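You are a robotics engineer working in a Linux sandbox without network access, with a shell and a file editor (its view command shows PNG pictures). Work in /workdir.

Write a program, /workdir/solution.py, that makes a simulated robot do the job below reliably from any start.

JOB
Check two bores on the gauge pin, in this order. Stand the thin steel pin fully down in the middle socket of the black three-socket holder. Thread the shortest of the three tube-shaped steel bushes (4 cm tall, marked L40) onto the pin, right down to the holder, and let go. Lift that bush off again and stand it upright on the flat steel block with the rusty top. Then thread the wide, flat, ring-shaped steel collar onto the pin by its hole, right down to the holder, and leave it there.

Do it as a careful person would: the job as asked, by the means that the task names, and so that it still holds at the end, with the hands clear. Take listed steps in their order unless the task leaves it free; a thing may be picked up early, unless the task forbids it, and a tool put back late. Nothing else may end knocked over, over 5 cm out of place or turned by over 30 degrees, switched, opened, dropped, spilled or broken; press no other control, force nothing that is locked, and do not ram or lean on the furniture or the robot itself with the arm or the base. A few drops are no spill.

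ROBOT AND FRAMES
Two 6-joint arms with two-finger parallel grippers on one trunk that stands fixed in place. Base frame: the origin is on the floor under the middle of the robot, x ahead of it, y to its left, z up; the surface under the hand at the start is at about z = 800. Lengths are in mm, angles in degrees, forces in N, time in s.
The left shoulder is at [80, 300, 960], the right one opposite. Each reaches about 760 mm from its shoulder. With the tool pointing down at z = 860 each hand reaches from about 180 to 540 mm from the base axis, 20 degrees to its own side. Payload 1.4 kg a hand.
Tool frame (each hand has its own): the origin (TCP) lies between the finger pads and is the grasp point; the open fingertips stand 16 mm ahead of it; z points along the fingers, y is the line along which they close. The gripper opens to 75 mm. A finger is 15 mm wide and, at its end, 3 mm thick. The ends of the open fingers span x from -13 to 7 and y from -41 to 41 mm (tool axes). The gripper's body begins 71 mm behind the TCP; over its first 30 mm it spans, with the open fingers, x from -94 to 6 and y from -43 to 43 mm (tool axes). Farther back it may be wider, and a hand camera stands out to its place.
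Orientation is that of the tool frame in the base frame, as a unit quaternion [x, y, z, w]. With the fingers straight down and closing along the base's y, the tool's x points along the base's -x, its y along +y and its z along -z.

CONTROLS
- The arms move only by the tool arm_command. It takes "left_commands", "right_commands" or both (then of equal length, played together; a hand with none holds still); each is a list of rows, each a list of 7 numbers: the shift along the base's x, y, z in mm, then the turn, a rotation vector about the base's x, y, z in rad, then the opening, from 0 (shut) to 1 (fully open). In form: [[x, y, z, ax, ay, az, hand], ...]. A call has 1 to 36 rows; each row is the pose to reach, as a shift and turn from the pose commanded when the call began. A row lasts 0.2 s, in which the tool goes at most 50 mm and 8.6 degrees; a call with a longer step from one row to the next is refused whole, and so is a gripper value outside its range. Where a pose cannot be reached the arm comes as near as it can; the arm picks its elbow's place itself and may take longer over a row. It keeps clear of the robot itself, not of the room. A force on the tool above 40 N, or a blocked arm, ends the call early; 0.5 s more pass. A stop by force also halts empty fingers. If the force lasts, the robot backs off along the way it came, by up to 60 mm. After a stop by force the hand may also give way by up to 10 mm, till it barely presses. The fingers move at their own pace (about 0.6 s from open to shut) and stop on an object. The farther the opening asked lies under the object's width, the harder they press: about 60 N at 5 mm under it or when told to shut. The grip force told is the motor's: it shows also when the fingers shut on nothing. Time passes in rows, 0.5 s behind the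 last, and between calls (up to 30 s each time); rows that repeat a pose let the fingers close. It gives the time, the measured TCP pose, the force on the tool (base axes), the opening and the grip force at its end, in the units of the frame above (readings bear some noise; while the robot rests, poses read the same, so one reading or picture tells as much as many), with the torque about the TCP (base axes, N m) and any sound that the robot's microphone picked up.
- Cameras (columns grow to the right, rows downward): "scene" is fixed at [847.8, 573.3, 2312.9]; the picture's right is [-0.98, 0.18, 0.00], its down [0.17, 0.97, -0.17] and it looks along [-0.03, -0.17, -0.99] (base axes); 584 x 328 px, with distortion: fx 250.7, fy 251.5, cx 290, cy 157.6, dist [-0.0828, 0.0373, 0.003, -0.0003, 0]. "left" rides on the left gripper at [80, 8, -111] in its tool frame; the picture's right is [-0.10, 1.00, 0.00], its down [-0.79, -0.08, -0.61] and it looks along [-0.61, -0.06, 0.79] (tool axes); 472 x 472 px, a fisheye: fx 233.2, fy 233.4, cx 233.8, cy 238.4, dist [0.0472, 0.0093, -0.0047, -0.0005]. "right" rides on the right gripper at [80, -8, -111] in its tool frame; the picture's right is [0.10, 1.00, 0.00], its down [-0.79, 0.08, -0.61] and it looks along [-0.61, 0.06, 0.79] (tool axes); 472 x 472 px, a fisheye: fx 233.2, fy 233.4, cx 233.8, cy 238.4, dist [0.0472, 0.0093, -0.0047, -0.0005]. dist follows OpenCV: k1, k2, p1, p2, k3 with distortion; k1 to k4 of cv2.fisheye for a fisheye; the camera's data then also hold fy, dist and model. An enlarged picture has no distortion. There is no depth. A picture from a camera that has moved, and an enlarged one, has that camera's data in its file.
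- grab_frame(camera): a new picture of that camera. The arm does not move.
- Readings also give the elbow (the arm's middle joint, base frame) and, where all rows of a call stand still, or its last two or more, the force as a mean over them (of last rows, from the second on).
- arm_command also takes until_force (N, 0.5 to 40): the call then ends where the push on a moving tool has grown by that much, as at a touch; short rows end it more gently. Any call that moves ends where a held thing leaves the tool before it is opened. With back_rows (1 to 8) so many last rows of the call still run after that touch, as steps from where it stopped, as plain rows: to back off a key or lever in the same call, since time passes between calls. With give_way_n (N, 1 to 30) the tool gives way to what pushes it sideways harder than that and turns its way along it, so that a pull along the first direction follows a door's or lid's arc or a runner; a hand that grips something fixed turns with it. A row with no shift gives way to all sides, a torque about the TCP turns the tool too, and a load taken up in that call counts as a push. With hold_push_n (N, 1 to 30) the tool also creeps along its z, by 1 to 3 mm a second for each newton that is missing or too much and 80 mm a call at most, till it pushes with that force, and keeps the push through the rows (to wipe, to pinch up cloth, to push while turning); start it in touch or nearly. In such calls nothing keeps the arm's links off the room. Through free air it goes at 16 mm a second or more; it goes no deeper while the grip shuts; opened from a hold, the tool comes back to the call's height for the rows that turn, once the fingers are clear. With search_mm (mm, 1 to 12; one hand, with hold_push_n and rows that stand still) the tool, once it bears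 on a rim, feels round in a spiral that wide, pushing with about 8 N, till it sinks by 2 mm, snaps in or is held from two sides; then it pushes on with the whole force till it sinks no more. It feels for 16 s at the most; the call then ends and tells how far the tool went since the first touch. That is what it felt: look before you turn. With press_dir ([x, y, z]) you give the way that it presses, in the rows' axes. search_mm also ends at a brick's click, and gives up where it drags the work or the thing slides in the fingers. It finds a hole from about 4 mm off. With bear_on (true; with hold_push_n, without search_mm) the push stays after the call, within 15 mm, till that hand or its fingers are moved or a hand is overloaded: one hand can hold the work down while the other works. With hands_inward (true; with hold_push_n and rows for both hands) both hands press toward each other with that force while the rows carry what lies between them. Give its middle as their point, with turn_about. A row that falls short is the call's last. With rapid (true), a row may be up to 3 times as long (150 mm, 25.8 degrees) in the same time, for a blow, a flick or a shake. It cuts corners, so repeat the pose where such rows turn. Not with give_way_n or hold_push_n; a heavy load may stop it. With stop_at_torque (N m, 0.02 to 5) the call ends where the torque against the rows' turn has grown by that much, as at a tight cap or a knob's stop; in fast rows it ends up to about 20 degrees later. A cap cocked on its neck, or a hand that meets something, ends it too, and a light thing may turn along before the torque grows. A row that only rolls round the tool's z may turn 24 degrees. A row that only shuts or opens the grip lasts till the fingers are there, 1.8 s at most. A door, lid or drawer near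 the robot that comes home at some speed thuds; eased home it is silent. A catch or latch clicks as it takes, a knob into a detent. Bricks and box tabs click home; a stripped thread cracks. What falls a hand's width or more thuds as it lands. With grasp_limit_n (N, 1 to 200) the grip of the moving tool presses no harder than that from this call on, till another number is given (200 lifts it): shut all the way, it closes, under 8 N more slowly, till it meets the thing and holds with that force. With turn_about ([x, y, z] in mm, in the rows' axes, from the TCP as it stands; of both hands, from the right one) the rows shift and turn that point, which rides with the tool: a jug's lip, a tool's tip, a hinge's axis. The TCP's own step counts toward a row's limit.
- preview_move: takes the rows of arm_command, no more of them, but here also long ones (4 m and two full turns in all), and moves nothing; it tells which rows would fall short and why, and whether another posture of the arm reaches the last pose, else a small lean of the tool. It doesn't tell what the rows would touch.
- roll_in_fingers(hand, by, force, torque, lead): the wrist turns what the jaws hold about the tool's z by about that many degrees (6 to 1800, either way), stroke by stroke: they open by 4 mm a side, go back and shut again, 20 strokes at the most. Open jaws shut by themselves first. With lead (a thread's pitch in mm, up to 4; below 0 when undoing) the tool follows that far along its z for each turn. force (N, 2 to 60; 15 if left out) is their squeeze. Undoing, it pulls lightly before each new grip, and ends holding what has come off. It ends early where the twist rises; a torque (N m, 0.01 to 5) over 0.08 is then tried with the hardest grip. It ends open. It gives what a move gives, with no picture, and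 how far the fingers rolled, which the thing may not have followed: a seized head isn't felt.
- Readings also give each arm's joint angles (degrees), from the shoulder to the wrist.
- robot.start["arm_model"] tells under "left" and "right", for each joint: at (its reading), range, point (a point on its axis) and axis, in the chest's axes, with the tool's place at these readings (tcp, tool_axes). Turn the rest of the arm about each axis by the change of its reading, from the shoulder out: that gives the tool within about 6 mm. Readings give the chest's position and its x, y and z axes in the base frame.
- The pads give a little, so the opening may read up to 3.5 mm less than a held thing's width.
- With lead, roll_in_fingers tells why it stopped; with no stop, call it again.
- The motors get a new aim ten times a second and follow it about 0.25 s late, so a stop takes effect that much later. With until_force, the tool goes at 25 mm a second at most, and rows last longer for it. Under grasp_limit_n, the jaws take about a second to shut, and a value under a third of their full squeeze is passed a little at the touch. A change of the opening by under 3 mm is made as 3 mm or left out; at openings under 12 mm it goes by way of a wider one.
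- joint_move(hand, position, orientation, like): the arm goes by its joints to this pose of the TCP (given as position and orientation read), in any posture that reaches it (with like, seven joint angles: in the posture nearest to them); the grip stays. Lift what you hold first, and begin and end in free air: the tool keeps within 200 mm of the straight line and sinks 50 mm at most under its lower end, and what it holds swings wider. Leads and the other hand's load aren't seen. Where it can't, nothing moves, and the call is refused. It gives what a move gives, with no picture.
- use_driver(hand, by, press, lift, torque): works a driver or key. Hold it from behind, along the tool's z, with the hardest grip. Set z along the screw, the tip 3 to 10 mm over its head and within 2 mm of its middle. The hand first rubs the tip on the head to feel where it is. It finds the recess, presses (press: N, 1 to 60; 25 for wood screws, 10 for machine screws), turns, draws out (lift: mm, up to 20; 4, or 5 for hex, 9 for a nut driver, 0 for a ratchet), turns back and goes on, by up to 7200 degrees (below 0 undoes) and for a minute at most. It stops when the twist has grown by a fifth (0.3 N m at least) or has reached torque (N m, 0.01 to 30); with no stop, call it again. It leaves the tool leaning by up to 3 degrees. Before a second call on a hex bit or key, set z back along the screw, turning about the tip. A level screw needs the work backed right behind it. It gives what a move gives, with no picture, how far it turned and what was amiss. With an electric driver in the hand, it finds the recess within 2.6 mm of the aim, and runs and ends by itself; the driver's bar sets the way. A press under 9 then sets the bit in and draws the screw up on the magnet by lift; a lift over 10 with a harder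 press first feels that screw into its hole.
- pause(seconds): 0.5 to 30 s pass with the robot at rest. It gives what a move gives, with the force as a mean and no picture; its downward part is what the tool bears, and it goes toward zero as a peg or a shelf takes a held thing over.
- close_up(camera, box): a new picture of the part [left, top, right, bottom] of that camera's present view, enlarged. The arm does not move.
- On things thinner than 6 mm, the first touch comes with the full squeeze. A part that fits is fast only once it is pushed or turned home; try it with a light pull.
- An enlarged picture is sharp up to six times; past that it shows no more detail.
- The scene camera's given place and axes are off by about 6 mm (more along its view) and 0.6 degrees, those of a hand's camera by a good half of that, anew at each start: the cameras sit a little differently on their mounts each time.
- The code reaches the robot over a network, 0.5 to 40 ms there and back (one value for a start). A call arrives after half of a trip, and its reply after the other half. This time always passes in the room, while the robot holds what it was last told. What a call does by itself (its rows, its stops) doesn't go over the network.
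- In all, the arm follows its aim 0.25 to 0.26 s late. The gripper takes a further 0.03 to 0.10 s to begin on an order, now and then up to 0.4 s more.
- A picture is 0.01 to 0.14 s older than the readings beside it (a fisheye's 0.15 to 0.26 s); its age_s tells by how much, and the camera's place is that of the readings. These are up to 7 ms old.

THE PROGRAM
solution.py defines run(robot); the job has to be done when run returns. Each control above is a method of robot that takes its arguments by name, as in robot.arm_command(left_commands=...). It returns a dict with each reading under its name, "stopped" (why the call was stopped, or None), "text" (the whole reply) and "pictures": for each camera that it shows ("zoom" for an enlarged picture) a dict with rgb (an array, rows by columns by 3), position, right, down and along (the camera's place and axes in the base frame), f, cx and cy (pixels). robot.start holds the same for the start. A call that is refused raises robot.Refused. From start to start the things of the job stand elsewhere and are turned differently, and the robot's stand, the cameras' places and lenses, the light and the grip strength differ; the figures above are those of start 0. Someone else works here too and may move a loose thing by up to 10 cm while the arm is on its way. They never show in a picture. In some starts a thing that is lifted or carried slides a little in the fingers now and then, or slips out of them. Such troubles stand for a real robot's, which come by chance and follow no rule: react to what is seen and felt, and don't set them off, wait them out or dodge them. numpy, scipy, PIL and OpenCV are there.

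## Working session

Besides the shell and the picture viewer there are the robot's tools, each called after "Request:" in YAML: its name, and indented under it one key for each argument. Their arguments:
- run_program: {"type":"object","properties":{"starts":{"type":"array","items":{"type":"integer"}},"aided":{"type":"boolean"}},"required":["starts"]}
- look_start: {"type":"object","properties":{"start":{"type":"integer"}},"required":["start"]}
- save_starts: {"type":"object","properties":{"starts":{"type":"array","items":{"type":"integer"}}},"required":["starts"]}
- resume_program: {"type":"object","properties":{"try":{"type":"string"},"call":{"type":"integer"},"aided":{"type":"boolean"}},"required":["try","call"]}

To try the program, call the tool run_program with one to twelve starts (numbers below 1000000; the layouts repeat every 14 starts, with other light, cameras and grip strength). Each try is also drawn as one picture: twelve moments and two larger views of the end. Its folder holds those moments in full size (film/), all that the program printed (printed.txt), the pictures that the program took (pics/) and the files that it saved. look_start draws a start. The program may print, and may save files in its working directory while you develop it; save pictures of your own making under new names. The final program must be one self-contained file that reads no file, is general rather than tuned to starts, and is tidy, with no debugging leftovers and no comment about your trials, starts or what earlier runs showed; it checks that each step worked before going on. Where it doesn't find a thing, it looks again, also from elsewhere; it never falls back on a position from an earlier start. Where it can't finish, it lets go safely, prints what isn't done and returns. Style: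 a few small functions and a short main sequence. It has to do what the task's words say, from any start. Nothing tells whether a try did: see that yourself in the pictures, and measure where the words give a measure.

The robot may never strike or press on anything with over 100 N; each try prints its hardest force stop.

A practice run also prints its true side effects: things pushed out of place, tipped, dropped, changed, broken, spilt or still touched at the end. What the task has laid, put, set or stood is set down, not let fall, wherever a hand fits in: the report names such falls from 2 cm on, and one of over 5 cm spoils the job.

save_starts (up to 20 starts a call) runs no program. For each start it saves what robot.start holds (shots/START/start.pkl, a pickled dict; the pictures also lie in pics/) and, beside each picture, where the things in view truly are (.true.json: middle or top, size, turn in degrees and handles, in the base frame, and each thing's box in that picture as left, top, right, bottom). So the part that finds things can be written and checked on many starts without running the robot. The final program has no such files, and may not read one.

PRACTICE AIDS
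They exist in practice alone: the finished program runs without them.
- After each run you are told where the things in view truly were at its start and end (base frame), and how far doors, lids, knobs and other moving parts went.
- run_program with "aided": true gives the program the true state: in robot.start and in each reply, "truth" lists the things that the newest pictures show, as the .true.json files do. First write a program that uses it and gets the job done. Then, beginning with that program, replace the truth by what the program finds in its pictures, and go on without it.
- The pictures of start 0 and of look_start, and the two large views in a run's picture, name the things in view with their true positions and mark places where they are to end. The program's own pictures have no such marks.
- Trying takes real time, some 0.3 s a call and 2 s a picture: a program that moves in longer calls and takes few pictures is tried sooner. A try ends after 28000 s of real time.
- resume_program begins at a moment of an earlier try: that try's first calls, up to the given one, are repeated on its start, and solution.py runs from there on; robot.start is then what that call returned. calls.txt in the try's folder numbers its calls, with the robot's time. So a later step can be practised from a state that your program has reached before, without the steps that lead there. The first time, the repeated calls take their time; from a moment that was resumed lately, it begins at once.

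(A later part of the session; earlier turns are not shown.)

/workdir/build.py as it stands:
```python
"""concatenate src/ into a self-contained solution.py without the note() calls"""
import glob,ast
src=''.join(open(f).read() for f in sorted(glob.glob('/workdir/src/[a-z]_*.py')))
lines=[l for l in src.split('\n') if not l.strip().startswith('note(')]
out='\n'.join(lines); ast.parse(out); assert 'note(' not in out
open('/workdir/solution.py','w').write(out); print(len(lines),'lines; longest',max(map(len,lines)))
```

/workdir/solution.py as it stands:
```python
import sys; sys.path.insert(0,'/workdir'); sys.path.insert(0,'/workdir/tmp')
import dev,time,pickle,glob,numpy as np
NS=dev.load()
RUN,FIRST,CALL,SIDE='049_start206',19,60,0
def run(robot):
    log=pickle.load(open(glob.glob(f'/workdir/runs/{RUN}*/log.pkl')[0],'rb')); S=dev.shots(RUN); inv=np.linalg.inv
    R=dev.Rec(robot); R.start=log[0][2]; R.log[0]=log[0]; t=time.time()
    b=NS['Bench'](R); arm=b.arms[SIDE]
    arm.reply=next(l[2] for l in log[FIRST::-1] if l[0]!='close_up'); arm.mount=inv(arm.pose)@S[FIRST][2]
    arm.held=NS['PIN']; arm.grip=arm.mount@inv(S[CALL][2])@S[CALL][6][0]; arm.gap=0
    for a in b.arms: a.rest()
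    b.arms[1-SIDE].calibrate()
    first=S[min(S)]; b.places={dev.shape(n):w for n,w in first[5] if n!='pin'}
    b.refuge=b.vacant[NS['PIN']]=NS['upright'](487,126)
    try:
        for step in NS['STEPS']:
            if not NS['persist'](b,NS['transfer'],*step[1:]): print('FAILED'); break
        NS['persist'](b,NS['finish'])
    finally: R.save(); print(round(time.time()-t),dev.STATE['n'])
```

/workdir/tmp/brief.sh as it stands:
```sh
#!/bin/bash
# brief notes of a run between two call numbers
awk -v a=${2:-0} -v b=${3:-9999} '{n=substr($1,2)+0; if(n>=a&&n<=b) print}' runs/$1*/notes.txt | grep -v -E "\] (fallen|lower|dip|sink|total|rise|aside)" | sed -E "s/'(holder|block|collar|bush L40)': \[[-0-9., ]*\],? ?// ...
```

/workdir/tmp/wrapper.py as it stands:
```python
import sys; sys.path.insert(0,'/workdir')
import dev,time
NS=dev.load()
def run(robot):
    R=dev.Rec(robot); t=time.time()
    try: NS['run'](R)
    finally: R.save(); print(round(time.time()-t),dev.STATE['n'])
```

```bash
cd /workdir && cp tmp/final_046.py solution.py; bash tmp/brief.sh 050 | grep -v -E "\] (look|drag)"
```

```text
[6 97s] wider pin 0.42 0.83 d[ 4. -1.8 -6. ] r[ -3.8 -7.5 -10. ]
[6 97s] grip 0.84 d[ -2.4 0.3 -14.3] r[-0.8 -1.2 0. ]
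[9 101s] spot holder 0.90 d[-2.5 -6. 1.8] r[-1.6 0.7 1.1]
[10 101s] grip 0.79 d[-0.2 0.2 0.3] r[-0. -0.1 0. ]
[55 147s] seat pin 0.81 d[-0.7 0.4 0.5] r[ 0.5 -0.1 -0. ]
[65 154s] survey {}
[65 154s] plan bush L40 left 2.72 pitch 15.00 [367. 31. 830.] False
[68 173s] spot bush L40 0.61 d[12.4 -7.7 1.5] r[-0.3 1. -1.4]
[78 184s] grasp error [1.51 2.44 2.48]
[81 186s] grasp error [ 0.26 -0.04 -1.37]
[82 186s] lengths [0.89 0.75 0.73]
[83 188s] width 39.6
[85 191s] grip 0.82 d[-0.7 0.5 -0. ] r[-0.2 0.4 -4.2]
[86 193s] TROUBLE the left arm was stopped: stopped in row 4 (left hand): the held thing left the tool
[101 206s] survey {}
[104 226s] round left 0 20 2.00 0.73 [1.44 5.79] d[-1. 1.3 2.1] r[-0.6 1. 0.6]
[106 233s] plan bush L40 left 10.70 pitch -135.00 [433. 275. 820.] True
[109 257s] spot bush L40 0.77 d[ 0.9 -0.8 1.7] r[-2. 0.5 -4.2]
[117 265s] grasp error [0.18 0.37 0.01]
[118 267s] width 38.2
[123 277s] grip 0.87 d[-1. -2.5 -0.5] r[ 3.1 -1.3 -0. ]
[144 307s] plan bush L40 left 9.83 pitch -50.00 [430. 255. 800.] False
[147 312s] spot bush L40 0.76 d[ 2.8 -2.2 -3.5] r[-0. -4.8 1.5]
[155 321s] grasp error [ 0.18 -0.7 0.09]
[156 323s] width 38.4
[160 330s] grip 0.93 d[ 0.3 -0.1 0.1] r[-0.1 -0.1 -0. ]
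[178 357s] round left 0 0 0.48 0.55 [4.89 1.29] d[ -4.1 -10.4 2.9] r[ 1.4 1. -1.8]
[180 363s] plan bush L40 left 1.42 pitch 5.00 [367. 30. 830.] False
[183 368s] spot bush L40 0.50 d[ -2.7 -12.8 1.6] r[-0.7 0.7 -0.9]
[188 374s] TROUBLE lost sight of the bush L40
[202 386s] survey {}
[205 406s] round left 0 10 1.00 0.68 [6.06 1.41] d[ 3.1 3.4 -0.9] r[-0.6 1.1 -2.7]
[207 411s] plan bush L40 left 1.54 pitch 5.00 [367. 30. 830.] False
[210 416s] spot bush L40 0.73 d[ 2.7 3.1 -1.2] r[-0.7 1.3 0.4]
[219 426s] grasp error [-0.42 0.07 -0.05]
[220 426s] lengths [0.89 0.76 0.75]
[221 428s] width 38.8
[223 431s] grip 0.84 d[-0.4 0.2 -0.1] r[ -0.3 0.1 -10. ]
[226 436s] spot holder 0.83 d[-7. -9.6 1.8] r[-0.5 1.1 1.3]
[227 436s] grip 0.78 d[-0.1 0. 0.1] r[-0.1 0. 1.5]
[250 463s] seat bush L40 0.63 d[-0.5 0.2 0. ] r[ 0.3 -0.6 0. ]
[260 471s] survey {}
[260 471s] plan bush L40 right 3.79 pitch 30.00 [541. -81. 835.] False
[263 489s] spot holder 0.75 d[4.6 3.6 2.2] r[-1.3 -1.9 3.3]
[269 496s] grasp error [0.04 0.8 0.05]
[270 498s] width 38.8
[278 506s] grip 0.82 d[-0.3 0.3 0.9] r[-0. -0.1 -0. ]
[281 511s] spot block 0.72 d[ 1.3 -3.2 -0.5] r[-0.3 0.8 -0.5]
[282 511s] grip 0.85 d[-0.1 -0.1 -0. ] r[-0.2 0.1 4.5]
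[303 538s] seat bush L40 0.78 d[ 1.2 -2.7 0.4] r[ 0.3 0.5 -0. ]
[313 547s] survey {}
[313 547s] plan collar right 2.32 pitch 15.00 [365. 29. 830.] False
[316 563s] spot collar 0.58 d[-2.1 -0.3 -2.8] r[-0.3 0.8 9.3]
[324 572s] grasp error [0.37 1.59 1.01]
[325 574s] width 59.0
[327 576s] grip 0.90 d[-0.8 1. 0.4] r[ 0.1 -0.1 -0. ]
[330 581s] spot holder 0.68 d[1.8 4.8 3.9] r[ 1. -1.4 0.7]
[331 581s] grip 0.90 d[-0.3 -1. -0.1] r[ 0.1 -0.2 -0. ]
[352 608s] seat collar 0.72 d[-0.7 1.6 -0.9] r[0.4 0. 0. ]
```

```bash
cd /workdir && cp -r src tmp/src_v10 && cp tmp/wrapper.py solution.py
```

```text
(no output)
```

Request:
run_program:
  starts: [300,301,302,303,304,305,306,307,308,309,310,311]

```text
start 300: the program ran to its end; ended at 336 s after 252 calls; force stops 0; side effects: none; picture: runs/051_start300/film.png
truly, at the start (base frame, mm): gauge pin middle [555.0, 208.0, 830.0], turned -8.0 degrees; middle pin socket top [430.0, 85.0, 806.0], turned -90.0 degrees; steel bush middle [597.0, -36.0, 820.0], turned 66.0 degrees; front middle pallet nest top [1473.0, 815.0, 820.0], turned -90.0 degrees; flat steel block middle [522.0, 128.0, 817.0], turned -23.0 degrees; steel collar middle [462.0, -99.0, 811.0], turned 79.0 degrees; field meter on key middle [599.0, -388.0, 841.0], slid to -0.0 (shut 0.0, open 2.0); pin holder middle [430.0, 85.0, 815.0], turned -90.0 degrees; steel bush middle [615.0, -220.0, 830.0], turned -84.0 degrees; flanged stub middle [615.0, 255.0, 822.0], turned -90.0 degrees; field meter middle [650.0, -350.0, 821.0], turned -90.0 degrees; steel bush middle [650.0, -140.0, 825.0], turned -92.0 degrees; wire brush middle [740.0, -235.0, 820.0], turned -88.0 degrees; tare key middle [703.0, 73.0, 850.0], slid to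 -0.0 (shut 0.0, open 2.0); demagnetiser switch middle [789.0, -394.0, 836.0], turned to -22.0 degrees (shut -22.0, open 22.0); grease tin middle [740.0, -40.0, 817.0], turned -90.0 degrees
truly, at the end (base frame, mm): gauge pin middle [424.0, 88.0, 836.0], turned -27.0 degrees; middle pin socket top [425.0, 88.0, 806.0], turned -90.0 degrees; steel bush middle [524.0, 127.0, 855.0], turned 78.0 degrees; front middle pallet nest top [1473.0, 815.0, 820.0], turned -90.0 degrees; flat steel block middle [522.0, 128.0, 817.0], turned -23.0 degrees; steel collar middle [424.0, 86.0, 841.0], turned 127.0 degrees; field meter on key middle [599.0, -388.0, 841.0], slid to -0.0 (shut 0.0, open 2.0); pin holder middle [425.0, 88.0, 815.0], turned -90.0 degrees; flanged stub middle [615.0, 255.0, 822.0], turned -90.0 degrees; steel bush middle [615.0, -220.0, 830.0], turned -84.0 degrees; field meter middle [650.0, -350.0, 821.0], turned -90.0 degrees; gauge zero button middle [531.0, -702.0, 1093.0], slid to -0.0 (shut 0.0, open 4.0)
truly, parts that move: field meter on key slides from 0 (shut) to 2 (open) mm: -0 at the start, -0 to -0 on the way, -0 at the end; tare key slides from 0 (shut) to 2 (open) mm: -0 at the start, -0 to -0 on the way, -0 at the end; demagnetiser switch turns from -22 (shut) to 22 (open) degrees: -22 at the start, -22 to -22 on the way, -22 at the end; gauge zero button slides from 0 (shut) to 4 (open) mm: -0 at the start, -0 to -0 on the way, -0 at the end
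Done.
812 252

start 301: the program ran to its end; ended at 383 s after 272 calls; force stops 0; side effects: none; picture: runs/051_start301/film.png
truly, at the start (base frame, mm): gauge pin middle [555.0, 142.0, 830.0], turned 12.0 degrees; middle pin socket top [430.0, 45.0, 806.0], turned -90.0 degrees; steel bush middle [584.0, -115.0, 820.0], turned -169.0 degrees; front middle pallet nest top [1473.0, 865.0, 820.0], turned -90.0 degrees; flat steel block middle [562.0, -17.0, 817.0], turned 91.0 degrees; steel collar middle [403.0, -188.0, 811.0], turned 89.0 degrees; steel bush middle [615.0, -260.0, 830.0], turned -84.0 degrees; field meter on key middle [599.0, -428.0, 841.0], slid to -0.0 (shut 0.0, open 2.0); flanged stub middle [615.0, 215.0, 822.0], turned -90.0 degrees; pin holder middle [430.0, 45.0, 815.0], turned -90.0 degrees; field meter middle [650.0, -390.0, 821.0], turned -90.0 degrees; steel bush middle [650.0, -180.0, 825.0], turned -92.0 degrees; wire brush middle [740.0, -275.0, 820.0], turned -88.0 degrees; demagnetiser switch middle [789.0, -344.0, 836.0], turned to -22.0 degrees (shut -22.0, open 22.0); tare key middle [703.0, 33.0, 850.0], slid to -0.0 (shut 0.0, open 2.0); grease tin middle [740.0, -80.0, 817.0], turned -90.0 degrees
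truly, at the end (base frame, mm): gauge pin middle [425.0, 45.0, 836.0], turned -2.0 degrees; middle pin socket top [426.0, 45.0, 806.0], turned -91.0 degrees; steel bush middle [564.0, -16.0, 855.0], turned 168.0 degrees; front middle pallet nest top [1473.0, 865.0, 820.0], turned -90.0 degrees; flat steel block middle [562.0, -17.0, 817.0], turned 91.0 degrees; steel collar middle [426.0, 44.0, 841.0], turned 153.0 degrees; field meter on key middle [599.0, -428.0, 841.0], slid to -0.0 (shut 0.0, open 2.0); pin holder middle [426.0, 45.0, 815.0], turned -91.0 degrees; steel bush middle [615.0, -260.0, 830.0], turned -84.0 degrees; gauge on button middle [531.0, -688.0, 1093.0], slid to -0.0 (shut 0.0, open 4.0); field meter middle [650.0, -390.0, 821.0], turned -90.0 degrees; gauge probe middle [565.0, -670.0, 1055.0], slid to 0.0 (shut 0.0, open 105.0); flanged stub middle [615.0, 215.0, 822.0], turned -90.0 degrees
truly, parts that move: field meter on key slides from 0 (shut) to 2 (open) mm: -0 at the start, -0 to -0 on the way, -0 at the end; demagnetiser switch turns from -22 (shut) to 22 (open) degrees: -22 at the start, -22 to -22 on the way, -22 at the end; tare key slides from 0 (shut) to 2 (open) mm: -0 at the start, -0 to -0 on the way, -0 at the end; gauge probe slides from 0 (shut) to 105 (open) mm: 0 at the start, 0 to 0 on the way, 0 at the end; gauge on button slides from 0 (shut) to 4 (open) mm: -0 at the start, -0 to -0 on the way, -0 at the end
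Trouble: lost sight of the collar
Done.
901 272

start 302: the program ran to its end; ended at 468 s after 333 calls; force stops 0; side effects: none; picture: runs/051_start302/film.png
truly, at the start (base frame, mm): gauge pin middle [557.0, 298.0, 830.0], turned 126.0 degrees; middle pin socket top [480.0, 122.0, 806.0], turned -90.0 degrees; steel bush middle [551.0, 18.0, 820.0], turned -105.0 degrees; front middle pallet nest top [1523.0, 865.0, 820.0], turned -90.0 degrees; flat steel block middle [621.0, 142.0, 817.0], turned -100.0 degrees; steel collar middle [444.0, -54.0, 811.0], turned 82.0 degrees; steel bush middle [665.0, -183.0, 830.0], turned -84.0 degrees; field meter middle [700.0, -313.0, 821.0], turned -90.0 degrees; steel bush middle [700.0, -103.0, 825.0], turned -92.0 degrees; wire brush middle [790.0, -198.0, 820.0], turned -88.0 degrees; pin holder middle [480.0, 122.0, 815.0], turned -90.0 degrees; demagnetiser switch middle [839.0, -344.0, 836.0], turned to -22.0 degrees (shut -22.0, open 22.0); height gauge middle [640.0, -670.0, 1047.0], turned -90.0 degrees
truly, at the end (base frame, mm): gauge pin middle [465.0, 129.0, 836.0], turned 122.0 degrees; middle pin socket top [466.0, 129.0, 806.0], turned -89.0 degrees; steel bush middle [621.0, 142.0, 855.0], turned -106.0 degrees; front middle pallet nest top [1523.0, 865.0, 820.0], turned -90.0 degrees; flat steel block middle [621.0, 142.0, 817.0], turned -100.0 degrees; steel collar middle [467.0, 128.0, 841.0], turned 53.0 degrees; pin holder middle [466.0, 129.0, 815.0], turned -89.0 degrees
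truly, parts that move: demagnetiser switch turns from -22 (shut) to 22 (open) degrees: -22 at the start, -22 to -22 on the way, -22 at the end; field meter on key slides from 0 (shut) to 2 (open) mm: -0 at the start, -0 to -0 on the way, -0 at the end; tare key slides from 0 (shut) to 2 (open) mm: -0 at the start, -0 to -0 on the way, -0 at the end
Trouble: the left arm was stopped: stopped in row 9 (left hand): the held thing left the tool; the commanded pose is now the measured one
Trouble: lost sight of the bush L40
Done.
1003 333

start 303: the program ran to its end; ended at 326 s after 236 calls; force stops 0; side effects: none; picture: runs/051_start303/film.png
truly, at the start (base frame, mm): gauge pin middle [453.0, 156.0, 830.0], turned -3.0 degrees; middle pin socket top [419.0, 70.0, 806.0], turned -90.0 degrees; steel bush middle [516.0, -88.0, 820.0], turned 50.0 degrees; front middle pallet nest top [1523.0, 915.0, 820.0], turned -90.0 degrees; flat steel block middle [569.0, 71.0, 817.0], turned 85.0 degrees; steel collar middle [429.0, -204.0, 811.0], turned -91.0 degrees; field meter on key middle [588.0, -403.0, 841.0], slid to -0.0 (shut 0.0, open 2.0); steel bush middle [604.0, -235.0, 830.0], turned -84.0 degrees; flanged stub middle [604.0, 240.0, 822.0], turned -90.0 degrees; pin holder middle [419.0, 70.0, 815.0], turned -90.0 degrees; field meter middle [639.0, -365.0, 821.0], turned -90.0 degrees; steel bush middle [639.0, -155.0, 825.0], turned -92.0 degrees; wire brush middle [729.0, -250.0, 820.0], turned -88.0 degrees; tare key middle [692.0, 58.0, 850.0], slid to -0.0 (shut 0.0, open 2.0); height gauge middle [640.0, -620.0, 1047.0], turned -90.0 degrees; grease tin middle [729.0, -55.0, 817.0], turned -90.0 degrees
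truly, at the end (base frame, mm): gauge pin middle [407.0, 78.0, 836.0], turned -55.0 degrees; middle pin socket top [407.0, 78.0, 806.0], turned -91.0 degrees; steel bush middle [569.0, 73.0, 855.0], turned 80.0 degrees; front middle pallet nest top [1523.0, 915.0, 820.0], turned -90.0 degrees; flat steel block middle [569.0, 71.0, 817.0], turned 85.0 degrees; steel collar middle [406.0, 77.0, 841.0], turned -29.0 degrees; field meter on key middle [588.0, -403.0, 841.0], slid to -0.0 (shut 0.0, open 2.0); pin holder middle [407.0, 78.0, 815.0], turned -91.0 degrees; steel bush middle [604.0, -235.0, 830.0], turned -84.0 degrees; field meter middle [639.0, -365.0, 821.0], turned -90.0 degrees; flanged stub middle [604.0, 240.0, 822.0], turned -90.0 degrees
truly, parts that move: field meter on key slides from 0 (shut) to 2 (open) mm: -0 at the start, -0 to -0 on the way, -0 at the end; tare key slides from 0 (shut) to 2 (open) mm: -0 at the start, -0 to -0 on the way, -0 at the end; gauge probe slides from 0 (shut) to 105 (open) mm: 0 at the start, 0 to 0 on the way, 0 at the end; demagnetiser switch turns from -22 (shut) to 22 (open) degrees: -22 at the start, -22 to -22 on the way, -22 at the end
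Done.
786 236

start 304: the program ran to its end; ended at 336 s after 246 calls; force stops 0; side effects: none; picture: runs/051_start304/film.png
truly, at the start (base frame, mm): gauge pin middle [487.0, 126.0, 830.0], turned 157.0 degrees; middle pin socket top [379.0, 20.0, 806.0], turned -90.0 degrees; steel bush middle [439.0, -8.0, 820.0], turned -91.0 degrees; front middle pallet nest top [1473.0, 865.0, 820.0], turned -90.0 degrees; flat steel block middle [542.0, -79.0, 817.0], turned -135.0 degrees; steel collar middle [402.0, -191.0, 811.0], turned 159.0 degrees; steel bush middle [564.0, -285.0, 830.0], turned -84.0 degrees; flanged stub middle [564.0, 190.0, 822.0], turned -90.0 degrees; steel bush middle [599.0, -205.0, 825.0], turned -92.0 degrees; field meter middle [599.0, -415.0, 821.0], turned -90.0 degrees; pin holder middle [379.0, 20.0, 815.0], turned -90.0 degrees; wire brush middle [689.0, -300.0, 820.0], turned -88.0 degrees; grease tin middle [689.0, -105.0, 817.0], turned -90.0 degrees; tare key middle [652.0, 8.0, 850.0], slid to -0.0 (shut 0.0, open 2.0); demagnetiser switch middle [789.0, -344.0, 836.0], turned to -22.0 degrees (shut -22.0, open 22.0); height gauge middle [590.0, -670.0, 1047.0], turned -90.0 degrees
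truly, at the end (base frame, mm): gauge pin middle [368.0, 25.0, 836.0], turned 139.0 degrees; middle pin socket top [368.0, 25.0, 806.0], turned -89.0 degrees; steel bush middle [544.0, -80.0, 855.0], turned -83.0 degrees; front middle pallet nest top [1473.0, 865.0, 820.0], turned -90.0 degrees; flat steel block middle [542.0, -79.0, 817.0], turned -135.0 degrees; steel collar middle [366.0, 27.0, 841.0], turned -141.0 degrees; steel bush middle [564.0, -285.0, 830.0], turned -84.0 degrees; field meter middle [599.0, -415.0, 821.0], turned -90.0 degrees; flanged stub middle [564.0, 190.0, 822.0], turned -90.0 degrees; pin holder middle [368.0, 25.0, 815.0], turned -89.0 degrees; steel bush middle [599.0, -205.0, 825.0], turned -92.0 degrees
truly, parts that move: tare key slides from 0 (shut) to 2 (open) mm: -0 at the start, -0 to -0 on the way, -0 at the end; demagnetiser switch turns from -22 (shut) to 22 (open) degrees: -22 at the start, -22 to -22 on the way, -22 at the end; field meter on key slides from 0 (shut) to 2 (open) mm: -0 at the start, -0 to -0 on the way, -0 at the end
Done.
818 246

start 305: the program ran to its end; ended at 350 s after 258 calls; force stops 0; side effects: none; picture: runs/051_start305/film.png
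truly, at the start (base frame, mm): gauge pin middle [448.0, 149.0, 830.0], turned -108.0 degrees; middle pin socket top [430.0, -34.0, 806.0], turned -90.0 degrees; steel bush middle [489.0, -189.0, 820.0], turned -4.0 degrees; front middle pallet nest top [1473.0, 865.0, 820.0], turned -90.0 degrees; flat steel block middle [543.0, -38.0, 817.0], turned 44.0 degrees; steel collar middle [376.0, -192.0, 811.0], turned -73.0 degrees; steel bush middle [615.0, -339.0, 830.0], turned -84.0 degrees; steel bush middle [650.0, -259.0, 825.0], turned -92.0 degrees; pin holder middle [430.0, -34.0, 815.0], turned -90.0 degrees; flanged stub middle [615.0, 136.0, 822.0], turned -90.0 degrees; field meter on key middle [599.0, -507.0, 841.0], slid to -0.0 (shut 0.0, open 2.0); field meter middle [650.0, -469.0, 821.0], turned -90.0 degrees; wire brush middle [740.0, -354.0, 820.0], turned -88.0 degrees; grease tin middle [740.0, -159.0, 817.0], turned -90.0 degrees; demagnetiser switch middle [789.0, -344.0, 836.0], turned to -22.0 degrees (shut -22.0, open 22.0); tare key middle [703.0, -46.0, 850.0], slid to -0.0 (shut 0.0, open 2.0)
truly, at the end (base frame, mm): gauge pin middle [412.0, -24.0, 836.0], turned -126.0 degrees; middle pin socket top [412.0, -24.0, 806.0], turned -90.0 degrees; steel bush middle [542.0, -40.0, 855.0], turned 13.0 degrees; front middle pallet nest top [1473.0, 865.0, 820.0], turned -90.0 degrees; flat steel block middle [543.0, -38.0, 817.0], turned 43.0 degrees; steel collar middle [412.0, -24.0, 841.0], turned -12.0 degrees; steel bush middle [615.0, -339.0, 830.0], turned -84.0 degrees; gauge on button middle [531.0, -688.0, 1093.0], slid to -0.0 (shut 0.0, open 4.0)
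truly, parts that move: field meter on key slides from 0 (shut) to 2 (open) mm: -0 at the start, -0 to -0 on the way, -0 at the end; demagnetiser switch turns from -22 (shut) to 22 (open) degrees: -22 at the start, -22 to -22 on the way, -22 at the end; tare key slides from 0 (shut) to 2 (open) mm: -0 at the start, -0 to -0 on the way, -0 at the end; gauge on button slides from 0 (shut) to 4 (open) mm: -0 at the start, -0 to -0 on the way, -0 at the end
Trouble: the pin doesn't go down its socket
Done.
839 258

start 306: the program ran to its end; ended at 325 s after 228 calls; force stops 0; side effects: none; picture: runs/051_start306/film.png
truly, at the start (base frame, mm): gauge pin middle [489.0, 211.0, 830.0], turned 60.0 degrees; middle pin socket top [426.0, 70.0, 806.0], turned -90.0 degrees; steel bush middle [522.0, -75.0, 820.0], turned 162.0 degrees; front middle pallet nest top [1523.0, 915.0, 820.0], turned -90.0 degrees; flat steel block middle [528.0, 111.0, 817.0], turned -104.0 degrees; steel collar middle [404.0, -151.0, 811.0], turned -111.0 degrees; steel bush middle [611.0, -235.0, 830.0], turned -84.0 degrees; flanged stub middle [611.0, 240.0, 822.0], turned -90.0 degrees; pin holder middle [426.0, 70.0, 815.0], turned -90.0 degrees; field meter middle [646.0, -365.0, 821.0], turned -90.0 degrees; steel bush middle [646.0, -155.0, 825.0], turned -92.0 degrees; wire brush middle [736.0, -250.0, 820.0], turned -88.0 degrees; tare key middle [699.0, 58.0, 850.0], slid to -0.0 (shut 0.0, open 2.0); height gauge middle [640.0, -620.0, 1047.0], turned -90.0 degrees; gauge probe middle [615.0, -620.0, 1055.0], slid to 0.0 (shut 0.0, open 105.0); grease tin middle [736.0, -55.0, 817.0], turned -90.0 degrees
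truly, at the end (base frame, mm): gauge pin middle [412.0, 76.0, 836.0], turned 51.0 degrees; middle pin socket top [412.0, 75.0, 806.0], turned -90.0 degrees; steel bush middle [529.0, 109.0, 855.0], turned -167.0 degrees; front middle pallet nest top [1523.0, 915.0, 820.0], turned -90.0 degrees; flat steel block middle [528.0, 111.0, 817.0], turned -104.0 degrees; steel collar middle [411.0, 77.0, 841.0], turned -57.0 degrees; pin holder middle [412.0, 75.0, 815.0], turned -90.0 degrees; steel bush middle [611.0, -235.0, 830.0], turned -84.0 degrees; field meter middle [646.0, -365.0, 821.0], turned -90.0 degrees; flanged stub middle [611.0, 240.0, 822.0], turned -90.0 degrees
truly, parts that move: tare key slides from 0 (shut) to 2 (open) mm: -0 at the start, -0 to -0 on the way, -0 at the end; gauge probe slides from 0 (shut) to 105 (open) mm: 0 at the start, 0 to 0 on the way, 0 at the end; demagnetiser switch turns from -22 (shut) to 22 (open) degrees: -22 at the start, -22 to -22 on the way, -22 at the end; field meter on key slides from 0 (shut) to 2 (open) mm: -0 at the start, -0 to -0 on the way, -0 at the end
Done.
787 228

start 307: the program ran to its end; ended at 414 s after 286 calls; force stops 0; side effects: none; picture: runs/051_start307/film.png
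truly, at the start (base frame, mm): gauge pin middle [495.0, 127.0, 830.0], turned -130.0 degrees; middle pin socket top [430.0, 73.0, 806.0], turned -90.0 degrees; steel bush middle [497.0, -87.0, 820.0], turned -17.0 degrees; front middle pallet nest top [1473.0, 865.0, 820.0], turned -90.0 degrees; flat steel block middle [607.0, -7.0, 817.0], turned 132.0 degrees; steel collar middle [469.0, -168.0, 811.0], turned -24.0 degrees; flanged stub middle [615.0, 243.0, 822.0], turned -90.0 degrees; steel bush middle [615.0, -232.0, 830.0], turned -84.0 degrees; pin holder middle [430.0, 73.0, 815.0], turned -90.0 degrees; field meter middle [650.0, -362.0, 821.0], turned -90.0 degrees; steel bush middle [650.0, -152.0, 825.0], turned -92.0 degrees; wire brush middle [740.0, -247.0, 820.0], turned -88.0 degrees; tare key middle [703.0, 61.0, 850.0], slid to -0.0 (shut 0.0, open 2.0); demagnetiser switch middle [789.0, -344.0, 836.0], turned to -22.0 degrees (shut -22.0, open 22.0); height gauge middle [590.0, -670.0, 1047.0], turned -90.0 degrees; grease tin middle [740.0, -52.0, 817.0], turned -90.0 degrees
truly, at the end (base frame, mm): gauge pin middle [418.0, 77.0, 836.0], turned -139.0 degrees; middle pin socket top [419.0, 77.0, 806.0], turned -91.0 degrees; steel bush middle [610.0, -6.0, 855.0], turned -25.0 degrees; front middle pallet nest top [1473.0, 865.0, 820.0], turned -90.0 degrees; flat steel block middle [607.0, -7.0, 817.0], turned 132.0 degrees; steel collar middle [419.0, 76.0, 841.0], turned 30.0 degrees; pin holder middle [419.0, 77.0, 815.0], turned -91.0 degrees; flanged stub middle [615.0, 243.0, 822.0], turned -90.0 degrees; steel bush middle [615.0, -232.0, 830.0], turned -84.0 degrees; field meter middle [650.0, -362.0, 821.0], turned -90.0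 degrees
truly, parts that move: tare key slides from 0 (shut) to 2 (open) mm: -0 at the start, -0 to -0 on the way, -0 at the end; demagnetiser switch turns from -22 (shut) to 22 (open) degrees: -22 at the start, -22 to -22 on the way, -22 at the end; field meter on key slides from 0 (shut) to 2 (open) mm: -0 at the start, -0 to -0 on the way, -0 at the end
Trouble: lost sight of the collar
Done.
967 286

start 308: the program ran to its end; ended at 341 s after 262 calls; force stops 0; side effects: none; picture: runs/051_start308/film.png
truly, at the start (base frame, mm): gauge pin middle [478.0, 142.0, 830.0], turned 94.0 degrees; middle pin socket top [430.0, 118.0, 806.0], turned -90.0 degrees; steel bush middle [485.0, 2.0, 820.0], turned -141.0 degrees; front middle pallet nest top [1473.0, 865.0, 820.0], turned -90.0 degrees; flat steel block middle [573.0, 157.0, 817.0], turned 96.0 degrees; steel collar middle [339.0, -143.0, 811.0], turned 75.0 degrees; pin holder middle [430.0, 118.0, 815.0], turned -90.0 degrees; field meter on key middle [599.0, -355.0, 841.0], slid to -0.0 (shut 0.0, open 2.0); flanged stub middle [615.0, 288.0, 822.0], turned -90.0 degrees; steel bush middle [615.0, -187.0, 830.0], turned -84.0 degrees; field meter middle [650.0, -317.0, 821.0], turned -90.0 degrees; steel bush middle [650.0, -107.0, 825.0], turned -92.0 degrees; wire brush middle [740.0, -202.0, 820.0], turned -88.0 degrees; tare key middle [703.0, 106.0, 850.0], slid to -0.0 (shut 0.0, open 2.0); demagnetiser switch middle [789.0, -344.0, 836.0], turned to -22.0 degrees (shut -22.0, open 22.0); height gauge middle [590.0, -670.0, 1047.0], turned -90.0 degrees
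truly, at the end (base frame, mm): gauge pin middle [412.0, 127.0, 836.0], turned 68.0 degrees; middle pin socket top [413.0, 127.0, 806.0], turned -89.0 degrees; steel bush middle [573.0, 159.0, 855.0], turned -121.0 degrees; front middle pallet nest top [1473.0, 865.0, 820.0], turned -90.0 degrees; flat steel block middle [573.0, 157.0, 817.0], turned 96.0 degrees; steel collar middle [414.0, 126.0, 841.0], turned 57.0 degrees; pin holder middle [413.0, 127.0, 815.0], turned -89.0 degrees; field meter on key middle [599.0, -355.0, 841.0], slid to -0.0 (shut 0.0, open 2.0); flanged stub middle [615.0, 288.0, 822.0], turned -90.0 degrees; gauge on button middle [531.0, -688.0, 1093.0], slid to -0.0 (shut 0.0, open 4.0)
truly, parts that move: field meter on key slides from 0 (shut) to 2 (open) mm: -0 at the start, -0 to -0 on the way, -0 at the end; tare key slides from 0 (shut) to 2 (open) mm: -0 at the start, -0 to -0 on the way, -0 at the end; demagnetiser switch turns from -22 (shut) to 22 (open) degrees: -22 at the start, -22 to -22 on the way, -22 at the end; gauge on button slides from 0 (shut) to 4 (open) mm: -0 at the start, -0 to -0 on the way, -0 at the end
Done.
827 262

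start 309: the program ran to its end; ended at 333 s after 250 calls; force stops 0; side effects: none; picture: runs/051_start309/film.png
truly, at the start (base frame, mm): gauge pin middle [526.0, 228.0, 830.0], turned 148.0 degrees; middle pin socket top [380.0, 128.0, 806.0], turned -90.0 degrees; steel bush middle [458.0, -21.0, 820.0], turned -90.0 degrees; front middle pallet nest top [1423.0, 865.0, 820.0], turned -90.0 degrees; flat steel block middle [545.0, 38.0, 817.0], turned 102.0 degrees; steel collar middle [430.0, -97.0, 811.0], turned -124.0 degrees; field meter on key middle [549.0, -345.0, 841.0], slid to -0.0 (shut 0.0, open 2.0); flanged stub middle [565.0, 298.0, 822.0], turned -90.0 degrees; pin holder middle [380.0, 128.0, 815.0], turned -90.0 degrees; field meter middle [600.0, -307.0, 821.0], turned -90.0 degrees; steel bush middle [565.0, -177.0, 830.0], turned -84.0 degrees; steel bush middle [600.0, -97.0, 825.0], turned -92.0 degrees; wire brush middle [690.0, -192.0, 820.0], turned -88.0 degrees; tare key middle [653.0, 116.0, 850.0], slid to -0.0 (shut 0.0, open 2.0); demagnetiser switch middle [739.0, -344.0, 836.0], turned to -22.0 degrees (shut -22.0, open 22.0); height gauge middle [540.0, -670.0, 1047.0], turned -90.0 degrees
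truly, at the end (base frame, mm): gauge pin middle [369.0, 129.0, 836.0], turned 118.0 degrees; middle pin socket top [369.0, 130.0, 806.0], turned -90.0 degrees; steel bush middle [545.0, 37.0, 855.0], turned -101.0 degrees; front middle pallet nest top [1423.0, 865.0, 820.0], turned -90.0 degrees; flat steel block middle [545.0, 38.0, 817.0], turned 102.0 degrees; steel collar middle [371.0, 129.0, 841.0], turned -67.0 degrees; pin holder middle [369.0, 130.0, 815.0], turned -90.0 degrees; field meter on key middle [549.0, -345.0, 841.0], slid to -0.0 (shut 0.0, open 2.0); flanged stub middle [565.0, 298.0, 822.0], turned -90.0 degrees; gauge zero button middle [481.0, -652.0, 1093.0], slid to -0.0 (shut 0.0, open 4.0); gauge probe middle [515.0, -670.0, 1055.0], slid to 0.0 (shut 0.0, open 105.0); field meter middle [600.0, -307.0, 821.0], turned -90.0 degrees; gauge on button middle [481.0, -688.0, 1093.0], slid to -0.0 (shut 0.0, open 4.0); height gauge middle [540.0, -670.0, 1047.0], turned -90.0 degrees; steel bush middle [565.0, -177.0, 830.0], turned -84.0 degrees; gauge lever middle [460.0, -724.0, 1157.0], turned to 0.0 degrees (shut 0.0, open 70.0)
truly, parts that move: field meter on key slides from 0 (shut) to 2 (open) mm: -0 at the start, -0 to -0 on the way, -0 at the end; tare key slides from 0 (shut) to 2 (open) mm: -0 at the start, -0 to -0 on the way, -0 at the end; demagnetiser switch turns from -22 (shut) to 22 (open) degrees: -22 at the start, -22 to -22 on the way, -22 at the end; gauge probe slides from 0 (shut) to 105 (open) mm: 0 at the start, 0 to 0 on the way, 0 at the end; gauge zero button slides from 0 (shut) to 4 (open) mm: -0 at the start, -0 to -0 on the way, -0 at the end; gauge on button slides from 0 (shut) to 4 (open) mm: -0 at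 the start, -0 to -0 on the way, -0 at the end; gauge lever turns from 0 (shut) to 70 (open) degrees: 0 at the start, 0 to 0 on the way, 0 at the end
Done.
834 250

start 310: the program ran to its end; ended at 334 s after 237 calls; force stops 0; side effects: none; picture: runs/051_start310/film.png
truly, at the start (base frame, mm): gauge pin middle [447.0, 123.0, 830.0], turned -3.0 degrees; middle pin socket top [380.0, 11.0, 806.0], turned -90.0 degrees; steel bush middle [545.0, -68.0, 820.0], turned -77.0 degrees; front middle pallet nest top [1423.0, 815.0, 820.0], turned -90.0 degrees; flat steel block middle [485.0, 27.0, 817.0], turned -74.0 degrees; steel collar middle [395.0, -267.0, 811.0], turned -177.0 degrees; steel bush middle [565.0, -294.0, 830.0], turned -84.0 degrees; flanged stub middle [565.0, 181.0, 822.0], turned -90.0 degrees; steel bush middle [600.0, -214.0, 825.0], turned -92.0 degrees; field meter middle [600.0, -424.0, 821.0], turned -90.0 degrees; wire brush middle [690.0, -309.0, 820.0], turned -88.0 degrees; pin holder middle [380.0, 11.0, 815.0], turned -90.0 degrees; grease tin middle [690.0, -114.0, 817.0], turned -90.0 degrees; demagnetiser switch middle [739.0, -394.0, 836.0], turned to -22.0 degrees (shut -22.0, open 22.0); tare key middle [653.0, -1.0, 850.0], slid to -0.0 (shut 0.0, open 2.0)
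truly, at the end (base frame, mm): gauge pin middle [370.0, 21.0, 836.0], turned -21.0 degrees; middle pin socket top [370.0, 21.0, 806.0], turned -89.0 degrees; steel bush middle [484.0, 28.0, 855.0], turned -48.0 degrees; front middle pallet nest top [1423.0, 815.0, 820.0], turned -90.0 degrees; flat steel block middle [485.0, 27.0, 817.0], turned -74.0 degrees; steel collar middle [371.0, 21.0, 841.0], turned -105.0 degrees; field meter on key middle [549.0, -462.0, 841.0], slid to -0.0 (shut 0.0, open 2.0); steel bush middle [565.0, -294.0, 830.0], turned -84.0 degrees; field meter middle [600.0, -424.0, 821.0], turned -90.0 degrees; gauge zero button middle [481.0, -702.0, 1093.0], slid to -0.0 (shut 0.0, open 4.0); steel bush middle [600.0, -214.0, 825.0], turned -92.0 degrees; flanged stub middle [565.0, 181.0, 822.0], turned -90.0 degrees; pin holder middle [370.0, 21.0, 815.0], turned -89.0 degrees; gauge probe middle [515.0, -720.0, 1055.0], slid to 0.0 (shut 0.0, open 105.0); gauge on button middle [481.0, -738.0, 1093.0], slid to -0.0 (shut 0.0, open 4.0)
truly, parts that move: demagnetiser switch turns from -22 (shut) to 22 (open) degrees: -22 at the start, -22 to -22 on the way, -22 at the end; tare key slides from 0 (shut) to 2 (open) mm: -0 at the start, -0 to -0 on the way, -0 at the end; field meter on key slides from 0 (shut) to 2 (open) mm: -0 at the start, -0 to -0 on the way, -0 at the end; gauge zero button slides from 0 (shut) to 4 (open) mm: -0 at the start, -0 to -0 on the way, -0 at the end; gauge probe slides from 0 (shut) to 105 (open) mm: 0 at the start, 0 to 0 on the way, 0 at the end; gauge on button slides from 0 (shut) to 4 (open) mm: -0 at the start, -0 to -0 on the way, -0 at the end
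Done.
811 237

start 311: the program ran to its end; ended at 325 s after 239 calls; force stops 0; side effects: none; picture: runs/051_start311/film.png
truly, at the start (base frame, mm): gauge pin middle [572.0, 290.0, 830.0], turned -88.0 degrees; middle pin socket top [480.0, 133.0, 806.0], turned -90.0 degrees; steel bush middle [645.0, -31.0, 820.0], turned -84.0 degrees; front middle pallet nest top [1523.0, 865.0, 820.0], turned -90.0 degrees; flat steel block middle [559.0, 157.0, 817.0], turned 73.0 degrees; steel collar middle [488.0, -17.0, 811.0], turned -76.0 degrees; field meter on key middle [649.0, -340.0, 841.0], slid to -0.0 (shut 0.0, open 2.0); steel bush middle [665.0, -172.0, 830.0], turned -84.0 degrees; field meter middle [700.0, -302.0, 821.0], turned -90.0 degrees; steel bush middle [700.0, -92.0, 825.0], turned -92.0 degrees; wire brush middle [790.0, -187.0, 820.0], turned -88.0 degrees; demagnetiser switch middle [839.0, -344.0, 836.0], turned to -22.0 degrees (shut -22.0, open 22.0); height gauge middle [640.0, -670.0, 1047.0], turned -90.0 degrees; pin holder middle [480.0, 133.0, 815.0], turned -90.0 degrees
truly, at the end (base frame, mm): gauge pin middle [467.0, 139.0, 836.0], turned -108.0 degrees; middle pin socket top [468.0, 139.0, 806.0], turned -89.0 degrees; steel bush middle [559.0, 155.0, 855.0], turned -57.0 degrees; front middle pallet nest top [1523.0, 865.0, 820.0], turned -90.0 degrees; flat steel block middle [559.0, 157.0, 817.0], turned 73.0 degrees; steel collar middle [468.0, 139.0, 841.0], turned -105.0 degrees; pin holder middle [468.0, 139.0, 815.0], turned -89.0 degrees; field meter on key middle [649.0, -340.0, 841.0], slid to -0.0 (shut 0.0, open 2.0)
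truly, parts that move: field meter on key slides from 0 (shut) to 2 (open) mm: -0 at the start, -0 to -0 on the way, -0 at the end; demagnetiser switch turns from -22 (shut) to 22 (open) degrees: -22 at the start, -22 to -22 on the way, -22 at the end; tare key slides from 0 (shut) to 2 (open) mm: -0 at the start, -0 to -0 on the way, -0 at the end
Done.
761 239
```

```bash
cd /workdir && cp tmp/final_046.py solution.py; for r in 301 302 305 307; do echo == $r; grep -B7 -A1 TROUBLE runs/051_start$r/notes.txt | grep -v "\] total" | cut -c1-140; done; echo; grep -H wider runs/051*/notes.txt | cut -c6-140
```

```text
== 301
[179 239s] lower [ 1.25 -0.56  3.82] [-0.35 -0.23] [ 0.9  0.  -0.8]
[181 242s] look [0.58 0.69] d[-0.2  0.3  0. ] r[0.1 0.  0. ] d[-0.7 -0.5  0.1] r[-0.1  0.  -0. ]
[181 242s] lower [ 0.09 -0.58  0.21] [-0.08 -0.  ] [ 0.9 -0.7  0. ]
[185 248s] seat bush L40 0.71 d[1.9 1.  0.1] r[ 0.4  0.1 -1. ]
[195 257s] survey {'holder': [442.0, 60.0], 'block': [576.0, -3.0], 'collar': [417.0, -175.0], "stub's flange": [629.0, 230.0]} [[629.0, 230
[195 257s] plan collar right 3.99 pitch 25.00 [442.  60. 830.] False
[198 274s] spot collar 0.59 d[ 1.  -0.  -3.9] r[-0.2  0.2 -5.9]
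[201 280s] TROUBLE lost sight of the collar
[216 293s] survey {'holder': [442.0, 60.0], 'block': [576.0, -2.0], 'collar': [475.0, -141.0], "stub's flange": [629.0, 230.0]} [[629.0, 230
== 302
[21 32s] look [0.93] d[-2.   0.8  2.8] r[-0.1  0.1 -3.3]
[24 35s] look [0.87] d[ 0.   1.7 -0.2] r[-0.  -0.2 -0. ]
[24 35s] grasp error [-0.12 -1.64  0.99]
[25 36s] width 15.8
[26 39s] TROUBLE the left arm was stopped: stopped in row 9 (left hand): the held thing left the tool; the commanded pose is now the measure
[39 51s] fallen [(np.float64(0.76), [584.0, 284.0], np.float64(0.0)), (np.float64(0.76), [584.0, 284.0], np.float64(0.0))]
--
[140 186s] sink [  0.5   -0.36 -24.36] [-0.02  0.08] [ 2.4 -1.8  4. ]
[144 191s] seat pin 0.66 d[-1.7  0.5  1.7] r[-0.   0.7 -0.8]
[152 198s] survey {'holder': [478.0, 128.0], 'block': [626.0, 142.0], 'collar': [446.0, -55.0], 'bush L40': [553.0, 15.0], "stub's flange": 
[152 198s] plan bush L40 left 3.87 pitch 40.00 [478. 128. 830.] False
[155 215s] spot bush L40 0.70 d[14.1  1.2 -3.7] r[ 1.2  0.4 -6.1]
[159 220s] TROUBLE lost sight of the bush L40
[171 234s] survey {'block': [624.0, 138.0], 'holder': [478.0, 128.0], 'collar': [446.0, -55.0], "stub's flange": [670.0, 292.0], 'bush L40':
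== 305
[48 63s] dip [5.15 0.26 0.15] [ 5.3 -4.6  0.3]
[48 63s] drag [-0.23 -0.27 -0.37]
[50 65s] look [0.82] d[-0.3  0.6 -0. ] r[-0.2 -0.1  0.1]
[50 65s] dip [ 0.6  -0.05 -2.46] [ 6.6 -5.5  0.1]
[50 65s] drag [ 0.25 -1.07 -0.33]
[52 67s] look [0.81] d[-1.9  1.8 -1.2] r[0.2 0.2 0.1]
[52 67s] sink [-0.23  0.29  2.15] [-5.02  4.67] [-5.9  5.4 -2.2]
[52 67s] TROUBLE the pin doesn't go down its socket
[58 73s] grip 0.76 d[-0.3  0.1  0.3] r[-0.2  0.1 -0. ]
== 307
[191 268s] lower [ 1.09 -1.27  5.49] [-0.13  0.22] [-0.3  0.6 -0.6]
[193 269s] look [0.71 0.64] d[0.  0.2 0. ] r[ 0.  -0.  -0.1] d[ 0.3  0.2 -0. ] r[0.1 0.  0. ]
[193 269s] lower [ 1.57 -0.06  1.45] [-0.1   0.16] [ 1.  -0.7 -0.7]
[197 274s] seat bush L40 0.71 d[3.2 0.8 0.1] r[-0.4  0.1 -0.6]
[207 283s] survey {'holder': [414.0, 74.0], 'block': [601.0, -12.0], 'collar': [459.0, -174.0], "stub's flange": [608.0, 238.0]} [[608.0, 23
[207 283s] plan collar right 3.22 pitch 30.00 [414.  74. 830.] False
[210 300s] spot collar 0.67 d[ 5.6 -3.5 -5.7] r[-1.5  0.7  2.6]
[213 305s] TROUBLE lost sight of the collar
[227 318s] survey {'holder': [414.0, 74.0], 'block': [601.0, -12.0], 'collar': [521.0, -157.0], "stub's flange": [608.0, 238.0]} [[608.0, 23

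051_start301/notes.txt:[112 148s] wider bush L40 0.55 0.66 d[0.8 0.8 0.2] r[ 2.1 -1.9  0.5]
051_start302/notes.txt:[47 78s] wider pin 0.49 0.81 d[  3.9  -6.2 -10.7] r[ 2.9  6.7 -3.3]
051_start302/notes.txt:[267 374s] wider bush L40 0.56 0.69 d[ 1.2 -0.8  0.5] r[-1.8 -2.6 -0.1]
```

```bash
cd /workdir && python build.py && cp solution.py tmp/final_051.py && cp tmp/wrapper.py solution.py
```

```text
1250 lines; longest 109
```

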